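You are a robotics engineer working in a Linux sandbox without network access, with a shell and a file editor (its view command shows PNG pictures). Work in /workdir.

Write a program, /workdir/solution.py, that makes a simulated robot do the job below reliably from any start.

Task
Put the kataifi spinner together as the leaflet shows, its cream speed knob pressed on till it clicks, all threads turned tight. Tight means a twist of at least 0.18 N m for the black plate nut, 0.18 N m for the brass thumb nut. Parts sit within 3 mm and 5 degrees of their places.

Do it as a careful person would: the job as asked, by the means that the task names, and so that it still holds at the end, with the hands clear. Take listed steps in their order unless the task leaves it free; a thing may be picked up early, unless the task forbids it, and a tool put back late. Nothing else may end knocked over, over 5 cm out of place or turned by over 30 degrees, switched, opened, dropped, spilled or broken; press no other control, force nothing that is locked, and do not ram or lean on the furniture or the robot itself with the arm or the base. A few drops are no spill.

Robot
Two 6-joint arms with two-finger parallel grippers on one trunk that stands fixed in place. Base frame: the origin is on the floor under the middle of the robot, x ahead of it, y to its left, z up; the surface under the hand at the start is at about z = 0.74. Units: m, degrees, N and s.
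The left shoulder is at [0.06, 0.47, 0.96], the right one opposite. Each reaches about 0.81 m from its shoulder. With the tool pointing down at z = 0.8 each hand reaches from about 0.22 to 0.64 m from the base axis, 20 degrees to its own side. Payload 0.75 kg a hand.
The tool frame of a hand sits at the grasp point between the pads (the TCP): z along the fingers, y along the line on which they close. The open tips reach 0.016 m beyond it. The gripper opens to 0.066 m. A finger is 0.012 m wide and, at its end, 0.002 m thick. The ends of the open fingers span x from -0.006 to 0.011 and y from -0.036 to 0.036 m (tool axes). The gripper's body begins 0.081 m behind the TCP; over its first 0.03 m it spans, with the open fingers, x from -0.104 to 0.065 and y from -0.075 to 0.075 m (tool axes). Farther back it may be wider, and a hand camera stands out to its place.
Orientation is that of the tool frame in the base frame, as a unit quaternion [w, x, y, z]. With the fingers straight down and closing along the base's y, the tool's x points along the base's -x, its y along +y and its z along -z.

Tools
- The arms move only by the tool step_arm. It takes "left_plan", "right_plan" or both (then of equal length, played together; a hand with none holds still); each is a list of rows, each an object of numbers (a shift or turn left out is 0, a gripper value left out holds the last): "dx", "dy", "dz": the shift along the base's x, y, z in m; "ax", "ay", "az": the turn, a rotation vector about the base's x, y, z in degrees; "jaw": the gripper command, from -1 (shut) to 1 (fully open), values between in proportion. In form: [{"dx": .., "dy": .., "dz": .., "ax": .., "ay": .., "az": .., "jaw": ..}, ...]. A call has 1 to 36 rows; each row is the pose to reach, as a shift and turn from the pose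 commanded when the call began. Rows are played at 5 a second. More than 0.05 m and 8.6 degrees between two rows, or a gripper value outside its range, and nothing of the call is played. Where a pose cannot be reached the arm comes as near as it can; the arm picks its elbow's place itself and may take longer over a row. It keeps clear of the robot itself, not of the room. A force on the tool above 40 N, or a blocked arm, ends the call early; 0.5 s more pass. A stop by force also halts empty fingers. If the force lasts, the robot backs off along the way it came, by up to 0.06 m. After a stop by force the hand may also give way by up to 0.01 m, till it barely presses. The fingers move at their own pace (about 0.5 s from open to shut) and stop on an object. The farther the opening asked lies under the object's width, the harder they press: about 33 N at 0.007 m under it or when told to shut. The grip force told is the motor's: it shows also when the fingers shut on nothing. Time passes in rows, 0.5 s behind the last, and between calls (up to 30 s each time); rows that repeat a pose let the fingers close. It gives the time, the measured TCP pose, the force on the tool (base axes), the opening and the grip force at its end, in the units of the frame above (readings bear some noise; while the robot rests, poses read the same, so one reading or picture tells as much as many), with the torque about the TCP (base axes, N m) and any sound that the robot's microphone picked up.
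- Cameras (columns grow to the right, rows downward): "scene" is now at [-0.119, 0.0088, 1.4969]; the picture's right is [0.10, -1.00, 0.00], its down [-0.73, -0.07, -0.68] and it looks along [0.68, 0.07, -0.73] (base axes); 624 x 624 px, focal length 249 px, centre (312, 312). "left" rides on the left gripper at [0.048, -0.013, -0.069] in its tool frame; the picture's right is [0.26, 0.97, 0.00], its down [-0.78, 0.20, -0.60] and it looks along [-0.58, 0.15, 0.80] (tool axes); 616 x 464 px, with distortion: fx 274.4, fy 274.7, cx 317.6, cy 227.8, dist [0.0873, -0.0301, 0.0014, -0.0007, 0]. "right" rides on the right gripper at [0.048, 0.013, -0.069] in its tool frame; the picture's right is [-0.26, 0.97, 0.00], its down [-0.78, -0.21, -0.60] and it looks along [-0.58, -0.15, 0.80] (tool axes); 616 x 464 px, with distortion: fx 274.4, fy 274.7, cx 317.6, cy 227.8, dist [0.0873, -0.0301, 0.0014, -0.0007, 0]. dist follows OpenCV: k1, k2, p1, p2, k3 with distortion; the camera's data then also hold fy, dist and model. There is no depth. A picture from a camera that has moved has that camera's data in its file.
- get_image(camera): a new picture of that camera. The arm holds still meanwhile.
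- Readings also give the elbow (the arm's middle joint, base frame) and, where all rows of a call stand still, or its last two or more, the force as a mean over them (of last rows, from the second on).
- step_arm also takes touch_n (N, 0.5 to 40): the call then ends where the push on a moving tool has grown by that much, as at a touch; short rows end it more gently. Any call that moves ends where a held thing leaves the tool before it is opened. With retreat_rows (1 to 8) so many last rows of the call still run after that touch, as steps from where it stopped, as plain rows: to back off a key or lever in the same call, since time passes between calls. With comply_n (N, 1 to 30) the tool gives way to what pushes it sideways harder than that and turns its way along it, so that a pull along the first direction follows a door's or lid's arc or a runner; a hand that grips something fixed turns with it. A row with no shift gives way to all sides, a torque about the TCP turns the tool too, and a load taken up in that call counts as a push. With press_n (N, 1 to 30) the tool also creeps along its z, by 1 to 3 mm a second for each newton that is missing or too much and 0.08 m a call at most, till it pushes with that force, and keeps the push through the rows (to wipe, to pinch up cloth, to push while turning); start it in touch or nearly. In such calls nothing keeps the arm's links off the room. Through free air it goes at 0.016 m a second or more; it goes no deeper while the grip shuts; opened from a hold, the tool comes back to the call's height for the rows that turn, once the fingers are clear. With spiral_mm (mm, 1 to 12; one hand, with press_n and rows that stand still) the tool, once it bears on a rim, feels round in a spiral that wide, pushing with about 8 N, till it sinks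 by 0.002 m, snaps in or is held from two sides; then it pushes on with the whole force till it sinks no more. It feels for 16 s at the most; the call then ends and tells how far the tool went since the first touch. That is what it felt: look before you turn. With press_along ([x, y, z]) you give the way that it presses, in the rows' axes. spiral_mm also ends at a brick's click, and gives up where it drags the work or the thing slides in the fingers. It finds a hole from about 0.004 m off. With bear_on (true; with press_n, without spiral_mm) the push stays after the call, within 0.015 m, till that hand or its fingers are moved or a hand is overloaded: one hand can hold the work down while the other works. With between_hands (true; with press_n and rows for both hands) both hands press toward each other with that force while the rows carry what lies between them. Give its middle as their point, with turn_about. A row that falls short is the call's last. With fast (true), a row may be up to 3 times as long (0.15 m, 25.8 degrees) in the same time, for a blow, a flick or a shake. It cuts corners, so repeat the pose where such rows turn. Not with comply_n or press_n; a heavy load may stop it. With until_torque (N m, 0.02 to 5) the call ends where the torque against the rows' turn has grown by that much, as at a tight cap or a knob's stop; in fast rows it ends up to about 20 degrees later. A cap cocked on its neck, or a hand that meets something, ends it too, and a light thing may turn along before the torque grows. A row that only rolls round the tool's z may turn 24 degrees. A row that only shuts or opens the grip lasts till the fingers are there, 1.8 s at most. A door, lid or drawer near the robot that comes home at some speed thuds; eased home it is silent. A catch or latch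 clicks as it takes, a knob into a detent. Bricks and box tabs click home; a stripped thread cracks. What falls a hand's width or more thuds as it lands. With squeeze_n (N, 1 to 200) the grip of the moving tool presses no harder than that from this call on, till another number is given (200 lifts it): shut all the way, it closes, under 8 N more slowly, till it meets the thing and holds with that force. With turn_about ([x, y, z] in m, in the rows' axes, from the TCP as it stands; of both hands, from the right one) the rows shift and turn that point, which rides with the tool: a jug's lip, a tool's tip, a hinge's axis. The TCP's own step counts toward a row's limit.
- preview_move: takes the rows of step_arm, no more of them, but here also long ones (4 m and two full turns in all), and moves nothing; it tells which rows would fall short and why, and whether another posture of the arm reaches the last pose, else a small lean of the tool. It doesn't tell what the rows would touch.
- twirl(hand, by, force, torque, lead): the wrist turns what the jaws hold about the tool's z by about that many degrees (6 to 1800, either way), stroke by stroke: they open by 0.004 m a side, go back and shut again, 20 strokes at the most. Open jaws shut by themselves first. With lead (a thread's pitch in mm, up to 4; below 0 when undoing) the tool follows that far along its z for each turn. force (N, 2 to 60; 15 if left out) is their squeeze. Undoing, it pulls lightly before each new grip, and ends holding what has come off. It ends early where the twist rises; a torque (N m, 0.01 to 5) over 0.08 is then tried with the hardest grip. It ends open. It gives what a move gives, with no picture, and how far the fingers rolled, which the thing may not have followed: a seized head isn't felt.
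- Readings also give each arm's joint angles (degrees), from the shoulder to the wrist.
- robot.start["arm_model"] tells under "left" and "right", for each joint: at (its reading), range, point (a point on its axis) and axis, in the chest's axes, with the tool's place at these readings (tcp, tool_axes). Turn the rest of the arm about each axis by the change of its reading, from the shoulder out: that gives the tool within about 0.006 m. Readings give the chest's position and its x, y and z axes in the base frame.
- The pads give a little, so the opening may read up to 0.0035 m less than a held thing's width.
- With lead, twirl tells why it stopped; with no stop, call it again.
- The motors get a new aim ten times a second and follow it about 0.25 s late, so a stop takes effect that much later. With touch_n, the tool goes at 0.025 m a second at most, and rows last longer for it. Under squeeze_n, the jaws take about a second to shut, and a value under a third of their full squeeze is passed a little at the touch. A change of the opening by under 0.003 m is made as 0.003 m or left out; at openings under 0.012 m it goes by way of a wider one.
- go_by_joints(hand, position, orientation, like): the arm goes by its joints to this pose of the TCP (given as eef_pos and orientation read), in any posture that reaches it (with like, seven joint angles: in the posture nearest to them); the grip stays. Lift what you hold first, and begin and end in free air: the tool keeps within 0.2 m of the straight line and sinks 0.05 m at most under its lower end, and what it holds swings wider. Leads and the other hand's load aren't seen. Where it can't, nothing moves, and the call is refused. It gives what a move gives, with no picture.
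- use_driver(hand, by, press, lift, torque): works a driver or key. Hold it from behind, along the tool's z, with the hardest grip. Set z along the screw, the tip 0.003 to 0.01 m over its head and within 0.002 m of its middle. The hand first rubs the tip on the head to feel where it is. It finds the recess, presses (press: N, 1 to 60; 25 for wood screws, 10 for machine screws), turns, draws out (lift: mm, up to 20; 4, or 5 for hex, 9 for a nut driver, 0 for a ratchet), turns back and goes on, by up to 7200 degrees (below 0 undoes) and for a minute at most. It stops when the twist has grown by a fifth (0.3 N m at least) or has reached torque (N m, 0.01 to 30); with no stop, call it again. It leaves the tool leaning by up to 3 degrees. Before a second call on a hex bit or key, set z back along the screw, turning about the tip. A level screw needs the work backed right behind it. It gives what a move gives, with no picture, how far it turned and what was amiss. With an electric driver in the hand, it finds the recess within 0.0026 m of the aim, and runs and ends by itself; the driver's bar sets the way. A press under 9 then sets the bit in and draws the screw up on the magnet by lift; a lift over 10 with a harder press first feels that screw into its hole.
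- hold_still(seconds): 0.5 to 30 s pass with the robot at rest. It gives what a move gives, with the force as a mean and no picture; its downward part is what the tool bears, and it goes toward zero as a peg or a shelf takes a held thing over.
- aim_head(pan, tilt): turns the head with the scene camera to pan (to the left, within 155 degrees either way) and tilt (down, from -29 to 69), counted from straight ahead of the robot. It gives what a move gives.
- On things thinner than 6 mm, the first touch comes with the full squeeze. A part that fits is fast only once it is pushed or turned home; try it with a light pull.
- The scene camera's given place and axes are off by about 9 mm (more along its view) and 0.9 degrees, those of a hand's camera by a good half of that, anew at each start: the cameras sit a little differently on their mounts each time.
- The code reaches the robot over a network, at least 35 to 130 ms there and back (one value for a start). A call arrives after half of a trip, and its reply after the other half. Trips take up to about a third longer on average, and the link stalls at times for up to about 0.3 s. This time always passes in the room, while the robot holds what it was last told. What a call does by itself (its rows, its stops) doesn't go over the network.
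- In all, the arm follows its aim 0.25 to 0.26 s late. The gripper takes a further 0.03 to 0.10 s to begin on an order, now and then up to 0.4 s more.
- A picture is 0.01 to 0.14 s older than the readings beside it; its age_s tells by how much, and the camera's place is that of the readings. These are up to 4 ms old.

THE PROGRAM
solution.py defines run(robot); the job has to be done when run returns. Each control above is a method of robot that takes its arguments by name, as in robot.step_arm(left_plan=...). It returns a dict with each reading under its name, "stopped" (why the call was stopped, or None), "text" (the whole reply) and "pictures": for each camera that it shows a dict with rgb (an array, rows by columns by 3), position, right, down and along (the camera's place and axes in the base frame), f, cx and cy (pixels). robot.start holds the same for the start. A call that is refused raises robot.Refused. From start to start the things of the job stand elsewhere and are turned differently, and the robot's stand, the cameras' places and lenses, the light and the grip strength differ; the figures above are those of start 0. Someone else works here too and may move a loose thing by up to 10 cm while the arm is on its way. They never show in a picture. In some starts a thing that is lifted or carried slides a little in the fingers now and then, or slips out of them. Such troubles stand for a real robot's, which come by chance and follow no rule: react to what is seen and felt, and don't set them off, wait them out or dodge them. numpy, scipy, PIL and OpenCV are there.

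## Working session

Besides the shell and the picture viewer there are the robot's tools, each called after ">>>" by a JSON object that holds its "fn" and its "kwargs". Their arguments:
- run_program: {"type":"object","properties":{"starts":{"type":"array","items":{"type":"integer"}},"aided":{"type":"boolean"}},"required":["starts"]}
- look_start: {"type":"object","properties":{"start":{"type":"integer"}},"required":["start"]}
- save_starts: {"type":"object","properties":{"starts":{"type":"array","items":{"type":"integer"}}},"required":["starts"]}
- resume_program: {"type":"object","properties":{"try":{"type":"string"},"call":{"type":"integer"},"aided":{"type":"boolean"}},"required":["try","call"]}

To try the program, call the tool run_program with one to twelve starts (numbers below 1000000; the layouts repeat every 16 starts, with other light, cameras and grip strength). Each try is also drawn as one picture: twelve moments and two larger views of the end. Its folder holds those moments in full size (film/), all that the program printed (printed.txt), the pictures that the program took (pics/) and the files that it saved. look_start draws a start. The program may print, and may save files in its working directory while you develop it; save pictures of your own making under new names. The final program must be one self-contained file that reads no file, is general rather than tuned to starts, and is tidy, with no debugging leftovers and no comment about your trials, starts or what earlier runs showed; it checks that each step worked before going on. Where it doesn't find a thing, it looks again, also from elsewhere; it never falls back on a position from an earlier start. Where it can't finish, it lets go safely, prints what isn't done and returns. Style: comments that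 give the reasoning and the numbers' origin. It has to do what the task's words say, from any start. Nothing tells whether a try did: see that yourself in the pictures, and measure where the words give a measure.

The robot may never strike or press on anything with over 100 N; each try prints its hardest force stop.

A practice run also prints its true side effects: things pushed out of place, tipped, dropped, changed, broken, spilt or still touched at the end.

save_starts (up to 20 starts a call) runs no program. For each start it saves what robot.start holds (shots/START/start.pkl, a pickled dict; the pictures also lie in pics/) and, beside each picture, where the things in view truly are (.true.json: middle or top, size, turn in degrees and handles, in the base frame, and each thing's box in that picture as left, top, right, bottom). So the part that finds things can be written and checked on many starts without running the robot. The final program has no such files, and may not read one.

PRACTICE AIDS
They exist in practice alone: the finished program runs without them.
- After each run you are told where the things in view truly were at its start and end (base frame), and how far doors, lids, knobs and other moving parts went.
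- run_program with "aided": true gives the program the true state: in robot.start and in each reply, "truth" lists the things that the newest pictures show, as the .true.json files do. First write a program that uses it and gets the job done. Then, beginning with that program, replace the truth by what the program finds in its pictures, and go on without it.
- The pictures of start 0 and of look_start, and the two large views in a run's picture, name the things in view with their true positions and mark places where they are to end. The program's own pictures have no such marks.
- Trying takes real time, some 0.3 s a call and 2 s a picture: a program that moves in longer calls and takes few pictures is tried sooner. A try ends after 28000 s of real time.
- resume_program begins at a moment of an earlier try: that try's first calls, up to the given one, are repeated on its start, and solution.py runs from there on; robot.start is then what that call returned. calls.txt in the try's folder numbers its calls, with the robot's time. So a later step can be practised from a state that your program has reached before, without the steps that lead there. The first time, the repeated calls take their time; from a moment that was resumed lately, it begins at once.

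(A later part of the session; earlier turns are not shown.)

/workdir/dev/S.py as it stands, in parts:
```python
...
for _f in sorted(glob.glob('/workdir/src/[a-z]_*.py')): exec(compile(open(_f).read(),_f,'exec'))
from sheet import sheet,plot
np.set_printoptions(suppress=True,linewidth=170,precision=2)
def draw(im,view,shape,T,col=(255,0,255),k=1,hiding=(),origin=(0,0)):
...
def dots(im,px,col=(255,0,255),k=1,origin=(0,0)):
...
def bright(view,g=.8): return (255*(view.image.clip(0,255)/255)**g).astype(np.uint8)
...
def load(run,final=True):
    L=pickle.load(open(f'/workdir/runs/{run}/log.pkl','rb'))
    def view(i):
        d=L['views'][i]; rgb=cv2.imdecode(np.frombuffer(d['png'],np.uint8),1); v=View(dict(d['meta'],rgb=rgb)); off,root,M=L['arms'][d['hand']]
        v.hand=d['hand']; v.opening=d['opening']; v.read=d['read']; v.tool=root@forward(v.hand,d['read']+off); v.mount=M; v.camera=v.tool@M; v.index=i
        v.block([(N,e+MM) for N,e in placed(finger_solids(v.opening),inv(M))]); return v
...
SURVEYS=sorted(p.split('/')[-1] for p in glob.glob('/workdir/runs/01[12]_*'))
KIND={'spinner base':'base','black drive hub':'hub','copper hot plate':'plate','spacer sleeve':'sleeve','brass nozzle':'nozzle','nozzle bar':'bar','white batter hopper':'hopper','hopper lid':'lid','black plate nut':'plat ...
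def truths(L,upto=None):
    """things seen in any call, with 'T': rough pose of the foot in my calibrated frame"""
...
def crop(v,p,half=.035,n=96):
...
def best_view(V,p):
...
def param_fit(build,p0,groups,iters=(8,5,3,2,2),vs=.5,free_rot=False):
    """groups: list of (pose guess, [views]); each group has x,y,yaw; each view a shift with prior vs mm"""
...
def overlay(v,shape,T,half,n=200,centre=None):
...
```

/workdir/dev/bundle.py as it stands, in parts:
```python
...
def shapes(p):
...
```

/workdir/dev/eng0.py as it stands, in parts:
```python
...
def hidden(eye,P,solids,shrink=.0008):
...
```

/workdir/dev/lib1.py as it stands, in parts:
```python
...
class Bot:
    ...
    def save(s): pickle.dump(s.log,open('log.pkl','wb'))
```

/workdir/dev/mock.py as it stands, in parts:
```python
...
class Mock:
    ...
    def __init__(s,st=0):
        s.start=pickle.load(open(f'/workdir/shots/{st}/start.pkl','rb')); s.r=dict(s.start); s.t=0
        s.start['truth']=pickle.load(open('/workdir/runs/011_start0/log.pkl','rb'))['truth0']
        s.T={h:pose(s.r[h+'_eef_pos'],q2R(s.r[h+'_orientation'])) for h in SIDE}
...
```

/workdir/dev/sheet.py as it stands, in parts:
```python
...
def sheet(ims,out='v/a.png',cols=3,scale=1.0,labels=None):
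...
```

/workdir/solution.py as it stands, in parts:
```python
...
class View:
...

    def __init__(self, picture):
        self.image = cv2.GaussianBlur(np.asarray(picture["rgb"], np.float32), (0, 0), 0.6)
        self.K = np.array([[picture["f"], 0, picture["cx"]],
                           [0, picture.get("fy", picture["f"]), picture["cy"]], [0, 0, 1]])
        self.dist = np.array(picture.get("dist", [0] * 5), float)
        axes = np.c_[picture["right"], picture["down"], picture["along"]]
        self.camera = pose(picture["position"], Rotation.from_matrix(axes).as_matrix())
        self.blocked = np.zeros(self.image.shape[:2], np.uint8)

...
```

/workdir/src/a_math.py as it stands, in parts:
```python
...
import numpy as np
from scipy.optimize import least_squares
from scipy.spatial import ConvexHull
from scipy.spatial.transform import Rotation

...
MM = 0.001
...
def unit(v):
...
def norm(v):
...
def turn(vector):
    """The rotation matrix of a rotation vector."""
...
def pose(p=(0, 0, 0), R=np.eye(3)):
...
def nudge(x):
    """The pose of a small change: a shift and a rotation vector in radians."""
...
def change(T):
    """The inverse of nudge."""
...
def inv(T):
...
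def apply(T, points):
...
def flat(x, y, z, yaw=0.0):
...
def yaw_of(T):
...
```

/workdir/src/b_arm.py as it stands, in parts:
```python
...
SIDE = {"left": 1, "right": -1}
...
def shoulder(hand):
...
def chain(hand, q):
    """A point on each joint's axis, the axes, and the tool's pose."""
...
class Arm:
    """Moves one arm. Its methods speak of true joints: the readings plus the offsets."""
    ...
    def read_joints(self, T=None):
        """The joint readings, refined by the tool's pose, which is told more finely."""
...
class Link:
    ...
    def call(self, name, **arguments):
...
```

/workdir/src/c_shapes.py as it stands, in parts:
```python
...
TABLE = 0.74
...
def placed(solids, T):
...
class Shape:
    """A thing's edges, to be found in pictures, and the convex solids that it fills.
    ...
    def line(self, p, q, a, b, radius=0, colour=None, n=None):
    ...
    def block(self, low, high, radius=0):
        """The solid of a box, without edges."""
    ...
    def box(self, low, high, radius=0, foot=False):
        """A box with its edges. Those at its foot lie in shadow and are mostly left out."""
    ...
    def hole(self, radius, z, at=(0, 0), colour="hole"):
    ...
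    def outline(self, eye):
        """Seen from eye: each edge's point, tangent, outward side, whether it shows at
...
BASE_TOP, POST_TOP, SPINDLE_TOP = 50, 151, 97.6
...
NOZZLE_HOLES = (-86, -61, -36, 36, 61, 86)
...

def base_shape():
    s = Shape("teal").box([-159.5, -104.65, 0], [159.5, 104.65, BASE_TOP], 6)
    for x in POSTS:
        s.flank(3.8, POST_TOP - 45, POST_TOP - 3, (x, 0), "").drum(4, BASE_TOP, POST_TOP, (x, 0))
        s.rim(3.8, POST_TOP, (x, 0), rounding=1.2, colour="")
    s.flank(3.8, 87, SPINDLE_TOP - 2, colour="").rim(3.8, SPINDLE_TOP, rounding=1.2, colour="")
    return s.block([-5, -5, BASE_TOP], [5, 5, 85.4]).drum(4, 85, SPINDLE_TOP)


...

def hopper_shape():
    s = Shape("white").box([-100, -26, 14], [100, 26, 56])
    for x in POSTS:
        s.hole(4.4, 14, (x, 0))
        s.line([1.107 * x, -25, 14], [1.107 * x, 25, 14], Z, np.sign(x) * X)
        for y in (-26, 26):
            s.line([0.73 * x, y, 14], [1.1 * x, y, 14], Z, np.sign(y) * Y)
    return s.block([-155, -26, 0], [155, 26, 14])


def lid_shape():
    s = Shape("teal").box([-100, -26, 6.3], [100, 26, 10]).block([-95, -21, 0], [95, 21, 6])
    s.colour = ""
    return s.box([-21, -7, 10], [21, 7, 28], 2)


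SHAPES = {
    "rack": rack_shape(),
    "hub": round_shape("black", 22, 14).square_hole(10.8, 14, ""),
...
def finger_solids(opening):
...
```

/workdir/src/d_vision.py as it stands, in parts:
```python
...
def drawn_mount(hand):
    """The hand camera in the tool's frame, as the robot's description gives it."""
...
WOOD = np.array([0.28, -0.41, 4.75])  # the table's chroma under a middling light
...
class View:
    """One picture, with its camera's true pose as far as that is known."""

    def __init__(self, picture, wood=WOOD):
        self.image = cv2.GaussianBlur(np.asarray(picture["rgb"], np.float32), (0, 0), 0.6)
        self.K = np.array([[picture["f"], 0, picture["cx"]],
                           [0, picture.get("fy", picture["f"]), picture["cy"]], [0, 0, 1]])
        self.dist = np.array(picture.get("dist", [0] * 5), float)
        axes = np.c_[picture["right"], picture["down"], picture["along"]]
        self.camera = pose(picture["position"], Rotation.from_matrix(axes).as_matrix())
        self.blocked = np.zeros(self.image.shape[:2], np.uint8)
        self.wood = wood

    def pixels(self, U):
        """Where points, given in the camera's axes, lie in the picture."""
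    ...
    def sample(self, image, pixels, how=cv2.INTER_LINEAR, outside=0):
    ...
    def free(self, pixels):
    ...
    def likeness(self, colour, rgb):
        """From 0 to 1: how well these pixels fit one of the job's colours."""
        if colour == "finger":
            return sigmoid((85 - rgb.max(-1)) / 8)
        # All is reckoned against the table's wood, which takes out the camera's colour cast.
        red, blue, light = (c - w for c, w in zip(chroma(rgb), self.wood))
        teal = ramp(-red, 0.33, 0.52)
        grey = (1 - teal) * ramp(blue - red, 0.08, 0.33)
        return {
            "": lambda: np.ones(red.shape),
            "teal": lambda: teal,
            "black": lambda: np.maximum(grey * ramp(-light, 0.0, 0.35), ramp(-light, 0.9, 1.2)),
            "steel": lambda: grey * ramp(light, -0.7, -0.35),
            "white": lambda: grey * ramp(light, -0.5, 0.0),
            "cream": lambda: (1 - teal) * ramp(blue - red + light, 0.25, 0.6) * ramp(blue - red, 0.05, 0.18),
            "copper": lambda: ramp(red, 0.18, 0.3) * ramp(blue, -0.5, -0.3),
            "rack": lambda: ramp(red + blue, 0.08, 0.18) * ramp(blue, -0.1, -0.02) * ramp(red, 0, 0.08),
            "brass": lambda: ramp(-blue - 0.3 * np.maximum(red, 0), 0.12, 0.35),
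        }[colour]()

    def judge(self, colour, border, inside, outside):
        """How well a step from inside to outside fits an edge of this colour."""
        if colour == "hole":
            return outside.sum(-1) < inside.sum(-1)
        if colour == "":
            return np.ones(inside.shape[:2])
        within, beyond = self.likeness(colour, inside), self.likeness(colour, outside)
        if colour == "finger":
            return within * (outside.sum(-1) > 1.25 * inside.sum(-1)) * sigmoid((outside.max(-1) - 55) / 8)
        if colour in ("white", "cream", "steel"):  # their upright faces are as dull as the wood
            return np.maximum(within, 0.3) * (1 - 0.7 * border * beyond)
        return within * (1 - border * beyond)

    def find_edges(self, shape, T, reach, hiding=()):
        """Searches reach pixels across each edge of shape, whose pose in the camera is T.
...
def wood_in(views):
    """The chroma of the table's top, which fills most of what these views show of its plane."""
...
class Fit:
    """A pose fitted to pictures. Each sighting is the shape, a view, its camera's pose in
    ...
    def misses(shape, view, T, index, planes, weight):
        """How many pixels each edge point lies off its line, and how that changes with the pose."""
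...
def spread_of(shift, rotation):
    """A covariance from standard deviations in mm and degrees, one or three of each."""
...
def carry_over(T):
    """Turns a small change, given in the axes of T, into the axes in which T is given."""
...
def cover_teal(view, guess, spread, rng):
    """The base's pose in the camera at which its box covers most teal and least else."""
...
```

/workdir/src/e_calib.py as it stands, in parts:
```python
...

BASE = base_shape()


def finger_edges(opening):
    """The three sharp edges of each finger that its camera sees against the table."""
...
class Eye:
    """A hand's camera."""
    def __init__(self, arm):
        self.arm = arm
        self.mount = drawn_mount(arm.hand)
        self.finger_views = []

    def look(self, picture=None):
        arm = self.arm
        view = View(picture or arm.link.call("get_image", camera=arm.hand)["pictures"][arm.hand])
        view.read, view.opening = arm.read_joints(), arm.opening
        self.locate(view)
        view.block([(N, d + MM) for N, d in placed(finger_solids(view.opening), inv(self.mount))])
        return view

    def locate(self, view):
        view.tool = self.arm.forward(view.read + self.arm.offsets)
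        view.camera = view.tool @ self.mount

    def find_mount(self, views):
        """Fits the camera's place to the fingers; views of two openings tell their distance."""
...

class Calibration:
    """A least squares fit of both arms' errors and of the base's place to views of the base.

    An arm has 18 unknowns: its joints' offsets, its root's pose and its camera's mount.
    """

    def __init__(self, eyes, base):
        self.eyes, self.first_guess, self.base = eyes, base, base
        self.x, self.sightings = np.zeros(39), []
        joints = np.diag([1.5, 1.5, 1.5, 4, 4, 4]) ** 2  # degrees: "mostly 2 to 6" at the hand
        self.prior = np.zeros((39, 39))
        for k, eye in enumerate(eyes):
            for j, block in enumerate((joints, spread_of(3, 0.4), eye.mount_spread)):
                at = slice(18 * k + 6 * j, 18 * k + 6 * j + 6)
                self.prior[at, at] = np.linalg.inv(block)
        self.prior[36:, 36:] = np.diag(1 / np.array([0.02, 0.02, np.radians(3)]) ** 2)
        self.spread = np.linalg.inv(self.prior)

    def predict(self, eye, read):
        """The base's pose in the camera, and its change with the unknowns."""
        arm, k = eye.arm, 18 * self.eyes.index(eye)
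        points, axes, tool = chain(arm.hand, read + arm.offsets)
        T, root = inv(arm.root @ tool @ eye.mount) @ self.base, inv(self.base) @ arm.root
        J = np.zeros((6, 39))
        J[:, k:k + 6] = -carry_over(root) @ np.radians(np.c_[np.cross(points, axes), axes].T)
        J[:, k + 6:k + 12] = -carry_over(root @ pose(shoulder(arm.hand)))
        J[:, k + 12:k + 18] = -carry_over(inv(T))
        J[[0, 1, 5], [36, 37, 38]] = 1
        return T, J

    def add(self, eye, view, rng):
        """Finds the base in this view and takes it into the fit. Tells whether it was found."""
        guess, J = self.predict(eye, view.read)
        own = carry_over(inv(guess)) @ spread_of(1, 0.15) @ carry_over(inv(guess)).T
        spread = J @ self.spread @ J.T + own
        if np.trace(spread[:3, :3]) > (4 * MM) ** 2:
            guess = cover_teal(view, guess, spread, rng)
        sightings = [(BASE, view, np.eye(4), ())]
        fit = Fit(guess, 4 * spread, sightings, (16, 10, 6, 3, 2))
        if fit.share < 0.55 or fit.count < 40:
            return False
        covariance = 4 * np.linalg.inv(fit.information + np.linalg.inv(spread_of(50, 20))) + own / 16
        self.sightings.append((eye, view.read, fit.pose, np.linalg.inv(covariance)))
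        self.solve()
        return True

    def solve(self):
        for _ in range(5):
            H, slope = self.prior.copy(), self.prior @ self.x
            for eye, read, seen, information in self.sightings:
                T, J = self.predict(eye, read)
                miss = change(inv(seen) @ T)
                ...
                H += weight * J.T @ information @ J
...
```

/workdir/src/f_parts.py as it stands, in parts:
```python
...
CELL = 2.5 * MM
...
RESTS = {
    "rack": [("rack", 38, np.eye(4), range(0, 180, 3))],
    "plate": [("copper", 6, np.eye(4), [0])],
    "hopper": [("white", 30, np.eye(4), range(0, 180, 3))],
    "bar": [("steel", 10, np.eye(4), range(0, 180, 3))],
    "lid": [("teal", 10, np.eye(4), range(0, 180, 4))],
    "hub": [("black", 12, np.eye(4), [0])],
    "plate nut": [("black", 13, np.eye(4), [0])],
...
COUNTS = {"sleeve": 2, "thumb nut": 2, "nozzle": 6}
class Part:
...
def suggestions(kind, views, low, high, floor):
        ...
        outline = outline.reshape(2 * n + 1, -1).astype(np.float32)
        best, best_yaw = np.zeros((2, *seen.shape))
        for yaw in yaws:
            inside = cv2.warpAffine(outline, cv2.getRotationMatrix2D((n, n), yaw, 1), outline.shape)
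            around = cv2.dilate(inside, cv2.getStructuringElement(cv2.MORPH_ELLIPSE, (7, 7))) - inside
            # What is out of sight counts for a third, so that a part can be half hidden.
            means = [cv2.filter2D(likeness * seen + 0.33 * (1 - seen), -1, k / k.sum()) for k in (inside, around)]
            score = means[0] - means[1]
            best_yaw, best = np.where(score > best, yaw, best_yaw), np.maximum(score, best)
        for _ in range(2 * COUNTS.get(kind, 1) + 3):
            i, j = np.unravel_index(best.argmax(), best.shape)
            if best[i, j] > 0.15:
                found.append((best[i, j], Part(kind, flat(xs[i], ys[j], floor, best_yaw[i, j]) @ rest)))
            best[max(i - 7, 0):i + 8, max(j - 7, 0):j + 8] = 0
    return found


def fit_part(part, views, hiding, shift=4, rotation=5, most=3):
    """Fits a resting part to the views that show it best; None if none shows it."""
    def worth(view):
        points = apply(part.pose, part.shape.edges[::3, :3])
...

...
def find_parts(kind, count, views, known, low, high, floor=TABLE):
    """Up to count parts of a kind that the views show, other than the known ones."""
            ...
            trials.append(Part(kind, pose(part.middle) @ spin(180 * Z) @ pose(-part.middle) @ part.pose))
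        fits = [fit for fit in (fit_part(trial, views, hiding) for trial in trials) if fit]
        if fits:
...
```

```bash
cd /workdir/dev && cat > t.py <<'E'
from S import *
ims=[]
for r,ids in (('012_start24',(4,5,6,7,8,0)),('012_start29',(4,5,6,7,8,9))):
    L=load(r)
    print((change(inv(drawn_mount('left'))@L['arms']['left'][2])*[1000,1000,1000,57,57,57]).round(1),L['arms']['left'][0])
    for i in ids:
        v=L['view'](i); im=bright(v); draw(im,v,BASE,inv(v.camera)@L['base']); draw(im,v,finger_edges(v.opening),inv(v.mount),(0,255,0)); ims.append(im)
sheet(ims,cols=3,scale=.7)
E
python t.py
```

```text
[ 1.9 -4.4 14.3  0.8  0.3 -0.5] [ 0.52 -0.9   0.46 -0.66 -1.92  2.44]
[ 7.2 -0.8 -0.9  0.3  0.5  0.2] [-0.91 -0.52  0.22  2.65  0.71 -1.01]
```

View /workdir/v/a.png

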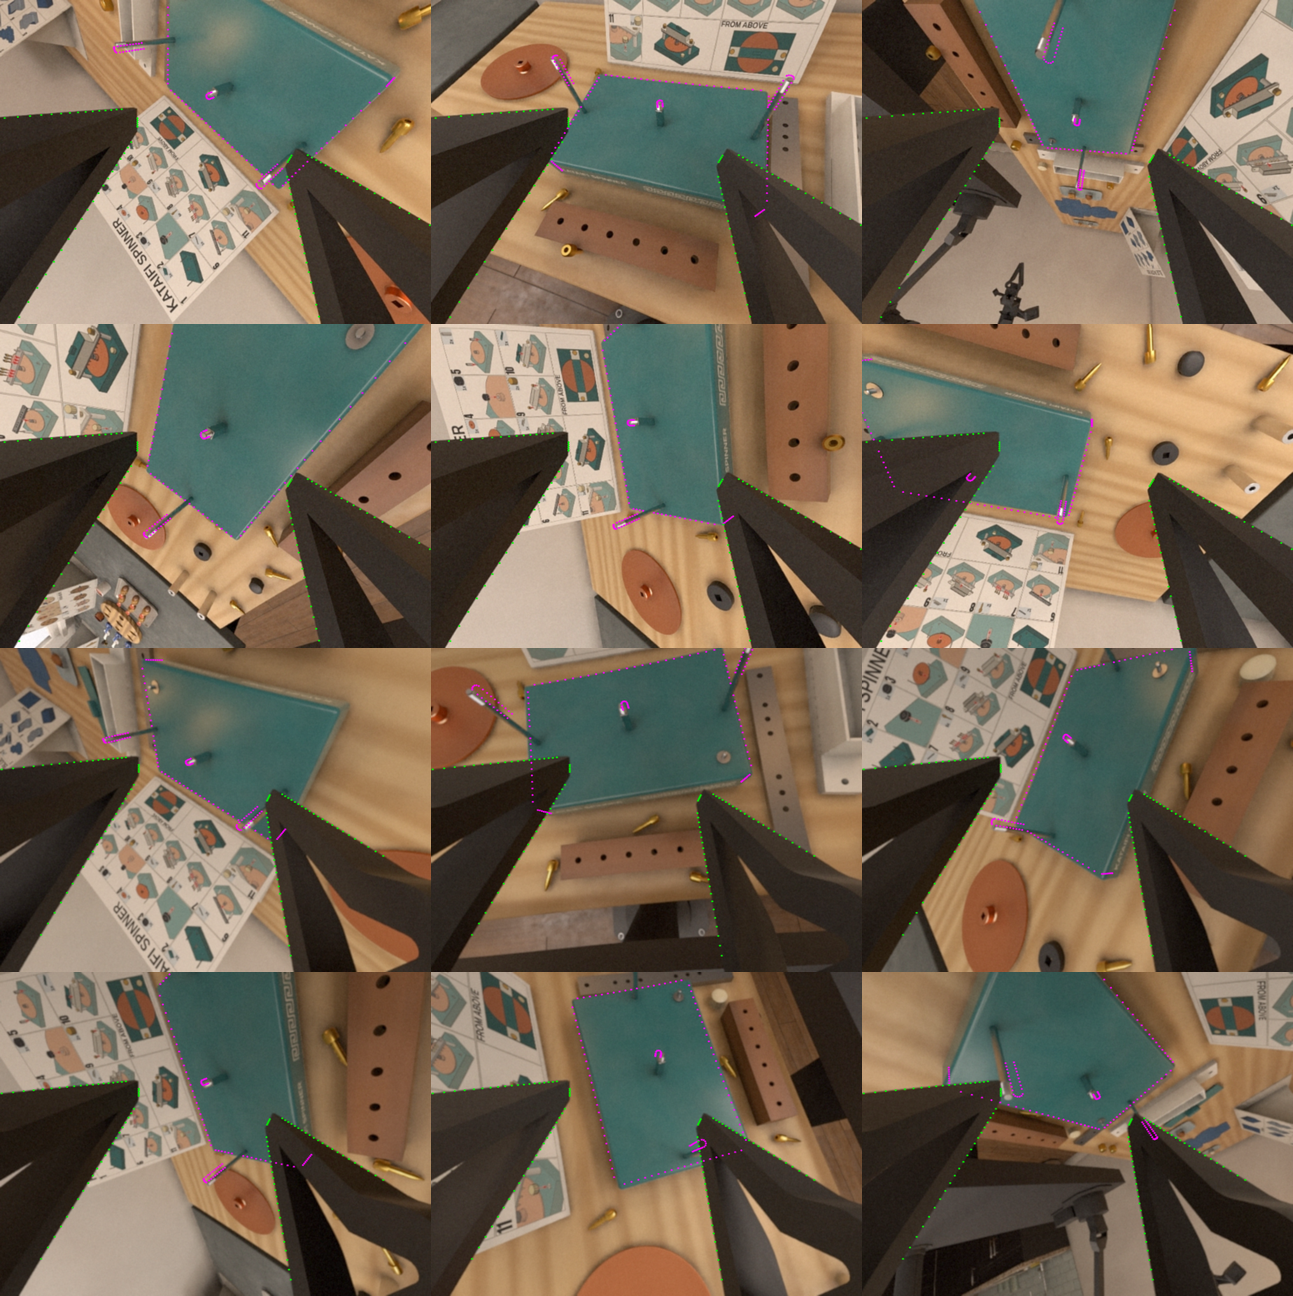

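```bash
cd /workdir && python - <<'E'
s=open('src/e_calib.py').read()
s=s[:s.index("class Calibration:")]+'''class Calibration:
    """A least squares fit of both arms' errors to views of things that lie flat on the table.

    An arm has 18 unknowns: its joints' offsets, its root's pose and its camera's mount.
    A thing has three: its place and its turn.
    """

    def __init__(self, eyes):
        self.eyes, self.things, self.sightings = eyes, [], []
        joints = np.diag([1.5, 1.5, 1.5, 4, 4, 4]) ** 2  # degrees: "mostly 2 to 6" at the hand
        self.spread = block_diag(*(block for eye in eyes for block in (joints, spread_of(3, 0.4), eye.mount_spread)))
        self.prior, self.x = np.linalg.inv(self.spread), np.zeros(36)

    def add_thing(self, thing):
        spread = np.diag([0.02, 0.02, np.radians(3)]) ** 2
        self.prior, self.spread = block_diag(self.prior, np.linalg.inv(spread)), block_diag(self.spread, spread)
        self.x = np.r_[self.x, 0, 0, 0]
        self.things.append((thing, thing.pose))

    def predict(self, view, number):
        """A thing's pose in the camera, its change with the unknowns, and the view's own scatter."""
        arm, k, thing = view.eye.arm, 18 * self.eyes.index(view.eye), self.things[number][0]
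        points, axes, tool = chain(arm.hand, view.read + arm.offsets)
        T, root = inv(arm.root @ tool @ view.eye.mount) @ thing.pose, inv(thing.pose) @ arm.root
        J, carry = np.zeros((6, len(self.x))), carry_over(inv(T))
        J[:, k:k + 6] = -carry_over(root) @ np.radians(np.c_[np.cross(points, axes), axes].T)
        J[:, k + 6:k + 12] = -carry_over(root @ pose(shoulder(arm.hand)))
        J[:, k + 12:k + 18] = -carry
        J[[0, 1, 5], 36 + 3 * number + np.arange(3)] = 1
        return T, J, carry @ spread_of(0.25, 0.04) @ carry.T

    def add_base_view(self, view, rng):
        """Takes in the base's box, which is thing 0; its thin posts could still be mistaken."""
        guess, J, own = self.predict(view, 0)
        spread = J @ self.spread @ J.T + 16 * own
        if np.trace(spread[:3, :3]) > (4 * MM) ** 2:
            guess = cover_teal(view, guess, spread, rng)
        fit = Fit(guess, 4 * spread, [(BASE_BOX, view, np.eye(4), ())], (16, 10, 6, 3, 2))
        if fit.share < 0.5 or fit.count < 25:
            return False
        self.sightings.append((view, 0, BASE_BOX, view.find_edges(BASE_BOX, fit.pose, 2)))
        for width in (100, 30, 10, 3, 1, 1):
            self.solve(width)
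        return True

    def refine(self, views, reaches, shapes=None):
        """Searches all things' edges anew in all views, ever nearer to where they should be."""
        for reach in reaches:
            self.sightings = []
            for view in views:
                view.eye.locate(view)
                hiding = [placed(thing.solids, inv(view.camera)) for thing, _ in self.things]
                for number, (thing, _) in enumerate(self.things):
                    shape, T = shapes[number] if shapes else thing.shape, inv(view.camera) @ thing.pose
                    if norm(T[:3, 3]) < 0.55:
                        edges = view.find_edges(shape, T, reach, sum(hiding[:number] + hiding[number + 1:], []))
                        if (edges[2] > 0).sum() > max(10, 0.4 * len(edges[2])):
                            self.sightings.append((view, number, shape, edges))
            for _ in range(3):
                self.solve(max(0.45, reach / 4))
        for view in views:
            view.eye.locate(view)

    def solve(self, width):
        """One step of the fit; edges more than width pixels off count ever less."""
        H, slope = self.prior.copy(), self.prior @ self.x
        for view, number, shape, edges in self.sightings:
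            T, J, own = self.predict(view, number)
            miss, K, weight = Fit.misses(shape, view, T, *edges)
            robust = weight / (1 + (miss / width) ** 2) ** 2  # for edges good to a pixel
            information = K.T @ (robust[:, None] * K)
            through = J.T @ np.linalg.inv(np.eye(6) + information @ own)
            H, slope = H + through @ information @ J, slope + through @ K.T @ (robust * miss)
        self.spread = np.linalg.inv(H)
        self.x = self.x - self.spread @ slope
        for eye, x in zip(self.eyes, self.x[:36].reshape(2, 3, 6)):
            origin = pose(shoulder(eye.arm.hand))
            eye.arm.offsets, eye.arm.root = x[0].copy(), origin @ nudge(x[1]) @ inv(origin)
            eye.mount = eye.mount_found @ nudge(x[2])
        for (thing, guess), x in zip(self.things, self.x[36:].reshape(-1, 3)):
            thing.pose = guess @ flat(x[0], x[1], 0, np.degrees(x[2]))
'''
s=s.replace('''BASE = base_shape()


''','''
''').replace('''        view = View(picture or arm.link.call("get_image", camera=arm.hand)["pictures"][arm.hand])
        view.read, view.opening = arm.read_joints(), arm.opening''','''        view = View(picture or arm.link.call("get_image", camera=arm.hand)["pictures"][arm.hand])
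        view.eye, view.read, view.opening = self, arm.read_joints(), arm.opening''')
s=s.replace('''        self.finger_views = []
''','''        self.wood = WOOD
''').replace('''        view.camera = view.tool @ self.mount
''','''        view.camera, view.wood = view.tool @ self.mount, self.wood
''')
open('src/e_calib.py','w').write(s)
s=open('src/a_math.py').read()
s=s.replace("from scipy.optimize import least_squares","from scipy.linalg import block_diag"); open('src/a_math.py','w').write(s)
s=open('src/c_shapes.py').read()
s=s.replace('''def base_shape():
    s = Shape("teal").box([-159.5, -104.65, 0], [159.5, 104.65, BASE_TOP], 6)
''','''def base_box():
    return Shape("teal").box([-159.5, -104.65, 0], [159.5, 104.65, BASE_TOP], 6)


def base_shape():
    s = base_box()
''').replace('''SHAPES = {
''','''BASE_BOX = base_box()
SHAPES = {
    "base": base_shape(),
''')
open('src/c_shapes.py','w').write(s)
s=open('src/d_vision.py').read()
s=s.replace("self.wood = wood","self.wood = WOOD").replace("picture, wood=WOOD)","picture)")
s=s.replace('''            "steel":''','''            "grey": lambda: grey,
            "steel":''')
open('src/d_vision.py','w').write(s)
s=open('src/f_parts.py').read()
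s=s.replace('''    "hopper": [("white", 30, np.eye(4), range(0, 180, 3))],
    "bar": [("steel", 10, np.eye(4), range(0, 180, 3))],
''','''    "bar": [("steel", 10, np.eye(4), range(0, 180, 3))],
    "hopper": [("grey", 18, np.eye(4), range(0, 180, 3))],
''')
open('src/f_parts.py','w').write(s)
s=open('dev/S.py').read()
s=s.replace("from sheet import","from scipy.optimize import least_squares\nBASE=SHAPES['base']\nfrom sheet import")
s+='''
def replay(run,st=None):
    """eyes with fresh arms + raw views of a survey run"""
    L=load(run); eyes={}
    for h in SIDE:
        e=Eye(Arm(None,h)); eyes[h]=e
    def mk(i):
        d=L['views'][i]; e=eyes[d['hand']]; v=View(dict(d['meta'],rgb=cv2.imdecode(np.frombuffer(d['png'],np.uint8),1))); v.eye,v.read,v.opening,v.hand,v.index=e,d['read'],d['opening'],d['hand'],i
        e.locate(v); v.block([(N,x+MM) for N,x in placed(finger_solids(v.opening),inv(e.mount))]); return v
    F=[mk(i) for i in range(4)]
    for h,e in eyes.items(): assert e.find_mount([v for v in F if v.hand==h])
    return L,eyes,mk
'''
open('dev/S.py','w').write(s)
E
cd dev; cat > t.py <<'E'
from S import *
for r in SURVEYS[int(sys.argv[1])::2]:
    L,eyes,mk=replay(r); t0=time.time(); V=[mk(i) for i in range(4,min(len(L['views']),21 if r!='011_start0' else 20))]
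    for h,e in eyes.items(): e.wood=wood_in([v for v in V if v.hand==h])
    for v in V: v.eye.locate(v)
    rng=np.random.default_rng(0); base=Part('base',L['base']@flat(*rng.normal(0,.015,2),0,rng.normal(0,2))); C=Calibration(list(eyes.values())); C.add_thing(base); ok=''
    for h in SIDE:
        for v in [v for v in V if v.hand==h][:-3]: ok+='.x'[not C.add_base_view(v,rng)]
    C.refine(V,(8,4),[BASE_BOX]); C.refine(V,(3,2))
    def quality():
        m=np.concatenate([np.abs(Fit.misses(sh,v,C.predict(v,n)[0],*e)[0])[e[2]>0] for v,n,sh,e in C.sightings]); return f'{len(C.sightings)}s {np.median(m):.2f}px'
    q1=quality(); b=base.pose[:2,3]; known=[base]; t=truths(dict(L,base=base.pose))
    for k in ('rack','plate','bar','hopper','lid','hub','sleeve'):
        F=find_parts(k,COUNTS.get(k,1),V,known,b-[.29,.66],b+[.3,.66]); known+=F
        for p in F:
            if p.score[1]>.45: p.pose=flat(*p.pose[:2,3],TABLE,yaw_of(p.pose)); C.add_thing(p)
    C.refine(V,(6,4,3,2,2))
    err=[f'{p.kind[:3]}{min(norm((o["p"]-p.middle)[:2]) for o in t if o["kind"]==p.kind)*1000:.0f}:{p.score[0]*100:.0f}/{p.score[1]*100:.0f}' for p in known[2:]]
    pl=[]
    for v in V:
        T=known[2].pose; f=Fit(T,spread_of(10,.1),[(SHAPES['plate'],v,v.camera,())],(8,5,3,2))
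        if f.count>55: pl.append(norm(f.pose[:3,3]-T[:3,3])*1000)
    print(r[9:],ok,q1,quality(),*err,np.round(pl,1),f'{time.time()-t0:.0f}s',flush=True)
    pickle.dump({h:(e.arm.offsets,e.arm.root,e.mount) for h,e in eyes.items()}|{'base':base.pose},open(f'/workdir/runs/{r}/cal.pkl','wb'))
E
export OMP_NUM_THREADS=1 OPENBLAS_NUM_THREADS=1; (python t.py 0 > /tmp/o0 2>&1 &  python t.py 1 > /tmp/o1 2>&1; wait); cat /tmp/o0 /tmp/o1
```

```text
0 .......... 13s 0.24px 55s 0.26px pla1:90/79 bar1:66/95 hop371:52/19 lid1:83/95 hub1:79/79 sle2:77/89 sle1:70/84 [2.5 1.  0.8 1.8 5.9 4.4] 11s
5 .......... 13s 0.28px 49s 0.29px pla1:85/82 bar2:67/89 hop557:57/16 lid3:89/74 hub2:86/82 sle1:73/77 sle1:74/67 [0.4 2.  0.5 0.3 3.9 2.4] 10s
18 .......... 13s 0.25px 59s 0.28px pla1:87/86 bar1:80/86 lid0:89/100 hub1:79/81 sle0:73/92 sle1:75/86 [0.6 3.1 0.8 0.9 4.9 1.4] 10s
20 ........... 13s 0.22px 58s 0.24px pla2:87/84 bar2:86/98 lid3:89/83 hub2:76/72 sle3:62/98 sle1:74/82 [0.6 2.8 0.4 6.  3.6] 11s
23 .......... 13s 0.24px 63s 0.24px pla1:88/87 bar1:61/93 hop1:48/64 lid1:84/98 hub0:82/81 sle1:73/97 sle0:69/83 [0.8 2.7 0.3 0.3 5.1 4.2] 11s
25 ........... 15s 0.30px 72s 0.28px pla3:88/85 bar1:62/98 hop479:63/18 lid2:88/94 hub2:66/80 sle1:73/91 sle3:72/81 [1.3 3.9 9.  0.1 6.1 3.5] 11s
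28 ........... 13s 0.34px 67s 0.28px pla1:82/69 bar2:65/94 hop2:48/91 lid2:88/91 hub2:75/63 sle2:63/67 sle2:45/76 [0.8 1.4] 12s
31 .......... 13s 0.25px 62s 0.25px pla2:87/88 bar3:72/98 hop3:56/92 lid5:87/88 hub1:75/83 sle1:69/91 sle4:69/73 [0.5 3.  0.2 0.1 7.1] 12s
10 .......... 11s 0.20px 58s 0.23px pla1:88/90 bar1:77/83 hop2:50/57 lid3:87/83 hub1:79/90 sle1:74/92 sle1:76/82 [1.6 0.2 0.4 6.3 1.3] 10s
17 .......... 14s 0.22px 60s 0.25px pla1:87/90 bar1:67/89 hop1:46/92 lid0:85/84 hub1:78/85 sle0:73/95 sle1:67/96 [2.6 2.5 0.2 0.5 5.9 4.7] 10s
19 .......... 13s 0.25px 61s 0.23px pla2:88/79 bar1:63/96 hop2:49/68 lid1:85/87 hub2:82/94 sle1:74/95 sle1:69/94 [0.3 6.1 1.2 1.1] 12s
22 .......... 12s 0.26px 60s 0.21px pla3:85/67 bar1:77/98 hop1:47/93 lid1:76/90 hub2:76/90 sle3:78/91 sle4:74/86 [1.6 1.5 6.2 1.8] 10s
24 .......... 14s 0.22px 61s 0.19px pla3:90/86 bar2:78/97 hop3:54/53 lid4:90/92 hub2:84/97 sle4:75/91 sle3:73/92 [2.9 5.2 1.5 0.2 0.2 5.3 4.2] 11s
27 .......... 12s 0.28px 60s 0.32px pla3:83/73 bar1:72/86 hop2:48/88 lid3:81/89 hub2:80/84 sle2:77/88 sle3:68/85 [3.3 1.1 0.8 6.1] 10s
29 ........... 14s 0.21px 62s 0.24px pla3:87/88 bar2:66/99 hop3:48/54 lid4:88/89 hub3:82/89 sle4:77/82 sle4:73/83 [1.1 2.  0.4 5.3] 11s
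```

```bash
cd /workdir && python - <<'E'
s=open('src/f_parts.py').read()
old=s[s.index("        best, best_yaw = np.zeros"):s.index("def fit_part")]
new='''        best, best_yaw = np.zeros((2, *seen.shape))
        # What is out of sight counts for a third, so that a part can be half hidden.
        likeness = likeness * seen + 0.33 * (1 - seen)
        for yaw in yaws:
            inside = cv2.warpAffine(outline, cv2.getRotationMatrix2D((n, n), yaw, 1), outline.shape)
            around = cv2.dilate(inside, cv2.getStructuringElement(cv2.MORPH_ELLIPSE, (7, 7))) - inside
            score = cv2.filter2D(likeness, -1, inside / inside.sum() - around / around.sum())
            best_yaw, best = np.where(score > best, yaw, best_yaw), np.maximum(score, best)
        cells = np.stack(np.meshgrid(xs, ys, indexing="ij"), -1)
        for _ in range(COUNTS.get(kind, 1) + 8):
            i, j = np.unravel_index(best.argmax(), best.shape)
            if best[i, j] > 0.25:
                found.append((best[i, j], Part(kind, flat(xs[i], ys[j], floor, best_yaw[i, j]) @ rest)))
            along, across = np.moveaxis(np.abs((cells - cells[i, j]) @ turn(best_yaw[i, j] * Z)[:2, :2]), -1, 0)
            best[(along < max(0.8 * n * CELL, 0.02)) & (across < 0.02)] = 0
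    return found


'''
s=s.replace(old,new)
open('src/f_parts.py','w').write(s)
s=open('dev/S.py').read()
s=s.replace("    def view(i):\n        d=L['views'][i]; rgb","    import os\n    if os.path.exists(f'/workdir/runs/{run}/cal.pkl'):\n        c=pickle.load(open(f'/workdir/runs/{run}/cal.pkl','rb')); L['base']=c.pop('base'); L['arms']=c\n    def view(i):\n        d=L['views'][i]; rgb")
open('dev/S.py','w').write(s)
E
cd dev; cat > t2.py <<'E'
from S import *
ims=[]
for r in SURVEYS[int(sys.argv[1])::2]:
    L=load(r); t=truths(L); V=[L['view'](i) for i in range(4,min(len(L['views']),21 if r!='011_start0' else 20))]
    b=L['base'][:2,3]; known=[Part('base',L['base'])]; out=[]; t0=time.time()
    for k in RESTS:
        n=COUNTS.get(k,1); F=find_parts(k,n+1,V,known,b-[.29,.66],b+[.3,.66]); known+=F[:n]
        def err(p):
            e=[norm((o['p']-p.middle)[:2]) for o in t if o['kind']==k]; return min(e)*1000 if e else -1
        out.append(k[:2]+k[-1]+' '+' '.join(('|' if j==n else '')+f'{p.score[0]*p.score[1]*100:.0f}'+(f'!{err(p):.0f}' if err(p)>9 and j<n else '') for j,p in enumerate(F)))
    print(r[9:],'; '.join(out),f'{time.time()-t0:.0f}s',flush=True)
    pickle.dump([(p.kind,p.pose,getattr(p,'score',0)) for p in known],open(f'/workdir/runs/{r}/parts.pkl','wb'))
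E
export OMP_NUM_THREADS=1 OPENBLAS_NUM_THREADS=1; (python t2.py 0 > /tmp/o0 2>&1 &  python t2.py 1 > /tmp/o1 2>&1; wait); cat /tmp/o0 /tmp/o1
```

```text
0 rak 61 |2; ple 74 |1; bar 64 |11; hor 34 |10; lid 79 |11; hub 67 |14; plt 78 |6; knb 60 |17; sle 67 61 |13; tht 65 61 |29; noe 59 51 49 45 45 43 |21 8s
5 rak 55; ple 72 |4; bar 62 |16; hor 33 |14; lid 75 |14; hub 76 |14; plt 80 |8; knb 56 |19; sle 67 54 |19; tht 64!89 49 |24; noe 58 49 46 45 43 34 |10 8s
18 rak 52 |2; ple 73 |1; bar 75 |12; hor 46 |10; lid 88 |12; hub 60 |11; plt 79 |14; knb 45 |33; sle 66 65 |15; tht 67 25!169 |21; noe 57 55 53 43 38 35 |11 8s
20 rak 61; ple 72 |1; bar 85 |15; hor 41 |6; lid 72 |14; hub 60 |13; plt 81 |8; knb 54 |14; sle 63 60 |4; tht 54 23!12 |20; noe 53 50 46 42 39 39 |8 8s
23 rak 59; ple 79 |2; bar 56 |13; hor 32 |13; lid 84 |12; hub 68 |13; plt 75 |5; knb 67 |11; sle 64 57 |17; tht 56 53 |28; noe 58 50 49 49 44 42 |23 8s
25 rak 62; ple 76 |2; bar 61 |10; hor 29 |10; lid 83 |16; hub 54 |12; plt 80 |8; knb 76 |10; sle 67 58 |15; tht 62 55 |24; noe 61 60 47 46 43 40 |19 8s
28 rak 56; ple 63 |2; bar 59 |15; hor 43 |8; lid 81 |12; hub 57 |12; plt 69 |20; knb 70 |14; sle 53 35 |15; tht 66 52 |21; noe 55 50 45 42 31 17!535 |10 8s
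31 rak 62; ple 79 |1; bar 71 |13; hor 52 |12; lid 76 |13; hub 68 |13; plt 76 |10; knb 69 |19; sle 64 54 |15; tht 64!214 62 |23; noe 60 56 55 54 51 37 |14 8s
10 rak 65; ple 79 |1; bar 76 |12; hor 31 |9; lid 70 |12; hub 72 |12; plt 81 |6; knb 71 |17; sle 64 63 |17; tht 60 58 |27; noe 53 52 39 35 32 29 |16 8s
17 rak 51; ple 78 |2; bar 63 |14; hor 43 |16; lid 79 |12; hub 66 |12; plt 78 |6; knb 66 |24; sle 68 66 |14; tht 55!65 52 |29; noe 47 46 36 36 22 20!514 |20 8s
19 rak 58; ple 69 |5; bar 62 |15; hor 34 |16; lid 75 |13; hub 78 |12; plt 67 |9; knb 67 |16; sle 69 63 |17; tht 61 61!170 |24; noe 58 53 52 52 49 34 |14 8s
22 rak 47; ple 57 |2; bar 75 |15; hor 44 |10; lid 67 |5; hub 70 |12; plt 80 |11; knb 67 |9; sle 71 62 |19; tht 61 54 |24; noe 59 59 53 47 44 33 |19 8s
24 rak 45; ple 78 |4; bar 77 |13; hor 31 |9; lid 85 |17; hub 80 |13; plt 75 |6; knb 78 |16; sle 68 66 |17; tht 57 53 |27; noe 56 49 45 45 40 23!692 |14 8s
27 rak 54; ple 59 |1; bar 68 |13; hor 43 |9; lid 73 |15; hub 69 |14; plt 68 |8; knb 61 |11; sle 69 54 |17; tht 57 45 |19; noe 48 45 41 41 36 31 |14 8s
29 rak 55; ple 77 |2; bar 66 |12; hor 26 |9; lid 78 |16; hub 77 |10; plt 81 |11; knb 64 |11; sle 65 61 |12; tht 71 47!55 |19; noe 56 55 48 48 48 43 |16 8s
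```

```bash
cd /workdir/dev && cat > t.py <<'E'
from S import *
ims=[]
sq=Shape().box([-5,-5,50],[5,5,85.4])
for r in SURVEYS[:14]:
    L=load(r); V=[L['view'](i) for i in range(4,20)]; p=apply(L['base'],[0,0,.08]); v=best_view(V,p)
    c=crop(v,p,.028,170); o=overlay(v,sq,inv(v.camera)@L['base'],.028,170,np.array([0,0,.08])); c=(255*(c/255)**.7).astype(np.uint8); ims.append(c if len(ims)%2 else o)
for r in ('011_start0','012_start29','012_start25'):
    L=load(r); V=[L['view'](i) for i in range(4,20)]; P=pickle.load(open(f'../runs/{r}/parts.pkl','rb'))
    T=[p[1] for p in P if p[0]=='hopper'][0]; v=best_view(V,T[:3,3]); ims.append(overlay(v,SHAPES['hopper'],inv(v.camera)@T,.19,400))
sheet(ims[:14],cols=7); sheet(ims[14:],cols=3,out='v/b.png')
from PIL import Image
a,b=Image.open('v/a.png'),Image.open('v/b.png'); W=Image.new('RGB',(1200,740)); W.paste(a,(0,0)); W.paste(b,(0,340)); W.save('v/a.png')
E
python t.py
```

```text
(no output)
```

View /workdir/v/a.png

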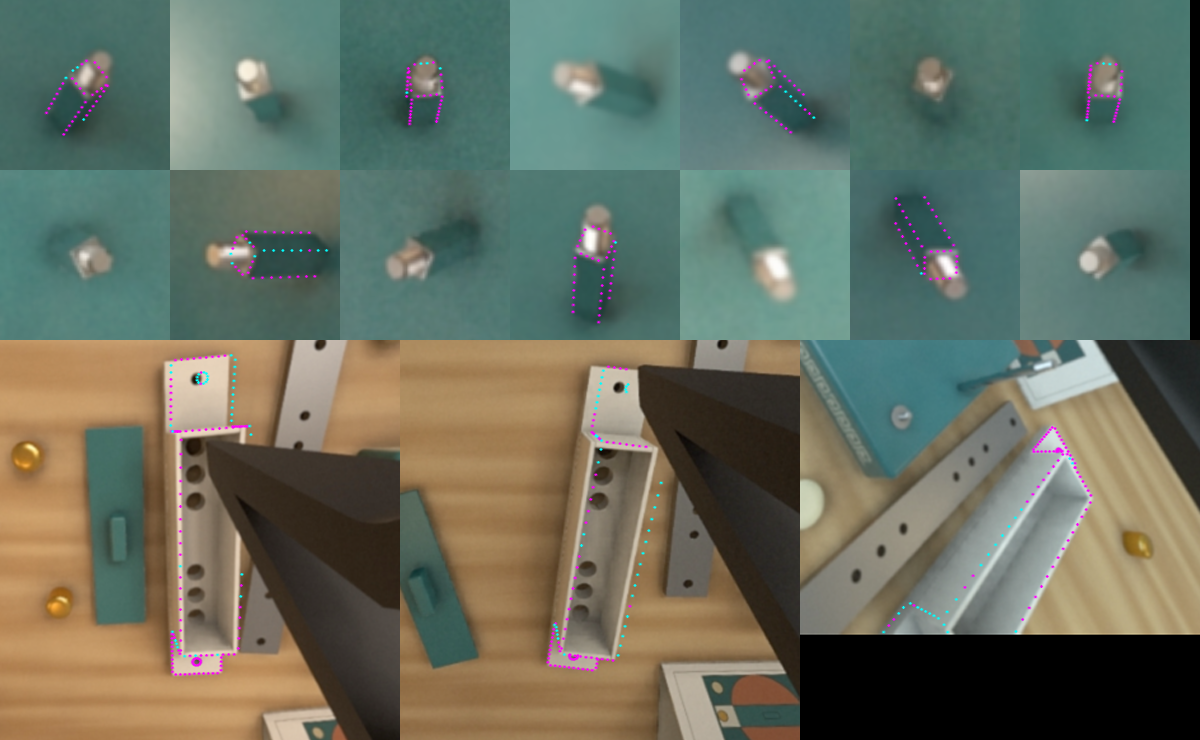

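```bash
cd /workdir && python - <<'E'
s=open('src/c_shapes.py').read()
old=s[s.index("def hopper_shape("):s.index("def lid_shape")]
new='''def hopper_shape():
    s = Shape("white").block([-155, -26, 0], [155, 26, 14])
    for k in (-1, 1):
        s.block([-100, 24 * k - 2, 14], [100, 24 * k + 2, 56]).block([98 * k - 2, -26, 14], [98 * k + 2, 26, 56])
        s.line([-99, 26 * k, 56], [99, 26 * k, 56], Z, k * Y).line([100 * k, -25, 56], [100 * k, 25, 56], Z, k * X)
        s.line([-94, 22 * k, 56], [94, 22 * k, 56], Z, -k * Y).line([96 * k, -20, 56], [96 * k, 20, 56], Z, -k * X)
        s.hole(4.4, 14, (140 * k, 0)).line([155 * k, -25, 14], [155 * k, 25, 14], Z, k * X)
        for y in (-26, 26):
            s.line([102 * k, y, 14], [154 * k, y, 14], Z, np.sign(y) * Y)
    for x in NOZZLE_HOLES:
        s.hole(7.6, 14, (x, 0))
    return s


'''
open('src/c_shapes.py','w').write(s.replace(old,new))
s=open('src/d_vision.py').read()
old=s[s.index('        if colour in ("white", "cream", "steel")'):s.index("        return within * (1 - border * beyond)")]
new='''        if colour == "white":
            return within * (inside.sum(-1) > outside.sum(-1))
        if colour in ("cream", "steel"):  # their upright faces are as dull as the wood
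            return np.maximum(within, 0.3) * (1 - 0.7 * border * beyond)
'''
open('src/d_vision.py','w').write(s.replace(old,new))
s=open('src/f_parts.py').read()
s=s.replace("fit_part(trial, views, hiding) for","fit_part(trial, views, hiding, 8 if kind == \"hopper\" else 4) for")
open('src/f_parts.py','w').write(s)
E
cd dev; cat > t.py <<'E'
from S import *
G=[]
for r in SURVEYS:
    L=load(r); V=[L['view'](i) for i in range(4,20)]; P=pickle.load(open(f'../runs/{r}/parts.pkl','rb'))
    p=Part('hopper',[p[1] for p in P if p[0]=='hopper'][0]); f=fit_part(p,V,[],8); print(f'{f.share:.2f}',end=' ')
    if len(G)<6: G.append((flat(*f.pose[:2,3],TABLE,yaw_of(f.pose)),[V[-1],V[-2]]))
def hop(L,W,l,w,h,fl,hf,rh,zh):
    s = Shape("white").block([-155, -26, 0], [155, 26, min(hf,zh)-.1])
    for k in (-1, 1):
        s.block([-100, 24 * k - 2, 14], [100, 24 * k + 2, 55]).block([98 * k - 2, -26, 14], [98 * k + 2, 26, 55])
        s.line([-99, W * k, h], [99, W * k, h], Z, k * Y).line([L * k, -25, h], [L * k, 25, h], Z, k * X)
        s.line([-94, w * k, h], [94, w * k, h], Z, -k * Y).line([l * k, -20, h], [l * k, 20, h], Z, -k * X)
        s.hole(4.4, hf, (140 * k, 0)).line([fl * k, -25, hf], [fl * k, 25, hf], Z, k * X)
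        for y in (-26, 26): s.line([102 * k, y, hf], [154 * k, y, hf], Z, np.sign(y) * Y)
    for x in NOZZLE_HOLES: s.hole(rh, zh, (x, 0))
    return s
sh,P=param_fit(hop,(100,26,96,22,56,155,14,7.6,14),G,iters=(4,3,2,2))
sheet([overlay(v,sh,T,.13,400) for v,T in P[::4]],cols=3)
E
python t.py
```

```text
0.78 0.78 0.88 0.83 0.90 0.81 0.76 0.83 0.79 0.80 0.77 0.89 0.76 0.82 0.78 params [ 99.83  25.83  95.9   22.16  55.82 155.16  14.05   8.76  14.17] +- [0.06 0.03 0.06 0.03 0.2  0.07 0.22 0.02 0.21] med res px 0.11
```

```bash
cd /workdir && sed -i 's/s.hole(7.6, 14/s.hole(8.8, 14/' src/c_shapes.py && cd dev && cat > t.py <<'E'
from S import *
ims=[]
for r in SURVEYS[:15:2]:
    L=load(r); V=[L['view'](i) for i in range(4,20)]; b=L['base'][:3,3]
    xs=np.arange(.36,-.3,-.004); ys=np.arange(.66,-.66,-.004); cells=np.stack(np.meshgrid(b[0]+xs,b[1]+ys,[TABLE],indexing='ij'),-1)[:,:,0]
    tot=0;W=1e-9
    for v in V:
        U=apply(inv(v.camera),cells); px=v.pixels(U); d=norm(U); w=((v.camera[2,3]-TABLE)/d)**12/d**2*v.free(px)*(norm(U[...,:2])<1.5*U[...,2])
        tot=tot+w[...,None]*v.sample(v.image,px); W=W+w[...,None]
    im=(tot/W).clip(0,255).astype(np.uint8)
    for y in(-.2,0,.2): im[::3,int((.66-y)/.004)]=(255,0,255)
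    im[int((.36-.15)/.004),::3]=(255,0,255); ims.append(im)
sheet(ims,cols=4)
st=pickle.load(open('../shots/4/start.pkl','rb')); print([ (o['name'],o['centre'],o['size'],o['yaw'],o['tilt']) for f in glob.glob('../shots/*/pics/*.true.json') for o in (lambda j: j if isinstance(j,list) else j.get('things',[]))(json.load(open(f))) if o['name'] not in KIND][:6])
E
python t.py
```

```text
[]
```

View /workdir/v/a.png

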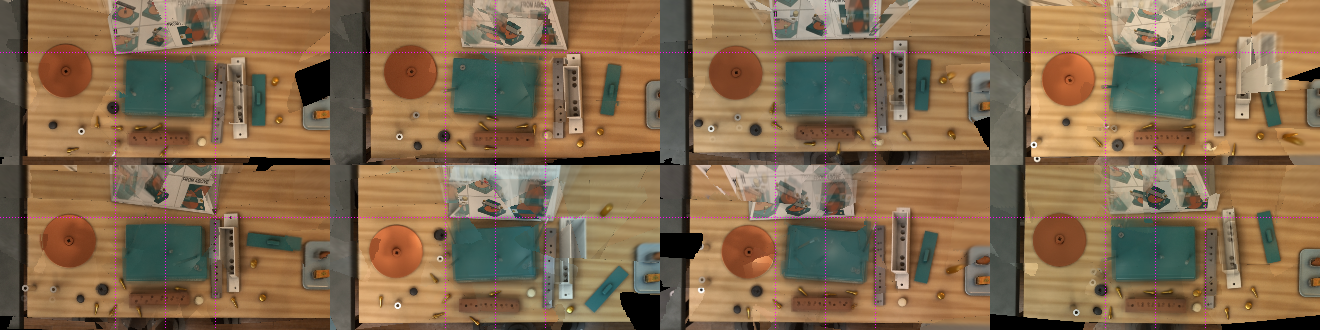

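```bash
cd /workdir/dev && cat > t.py <<'E'
from S import *
st=pickle.load(open('../shots/0/start.pkl','rb')); v=View(st['pictures']['scene'])
L=load('011_start0'); w=L['view'](20); ims=[]
def quad(lean,H):
    a=np.array([.529+.147,.078+.21,TABLE]); b=np.array([.529+.185,.078-.2,TABLE]); n=np.cross(Z,unit(b-a)); u=(np.cos(np.radians(lean))*Z+np.sin(np.radians(lean))*n)*H
    return np.r_[np.linspace(a,b,20),np.linspace(a,a+u,12),np.linspace(b,b+u,12),np.linspace(a+u,b+u,20)]
for vv in (v,w):
    im=bright(vv)
    for lean,H,c in((20,.29,(255,0,255)),(12,.29,(0,255,255))): dots(im,vv.pixels(apply(inv(vv.camera),quad(lean,H))),c)
    ims.append(im)
sheet([cv2.resize(ims[0][130:300,200:420],None,fx=2,fy=2),ims[1][:340,:440]],cols=2)
E
python t.py
```

```text
(no output)
```

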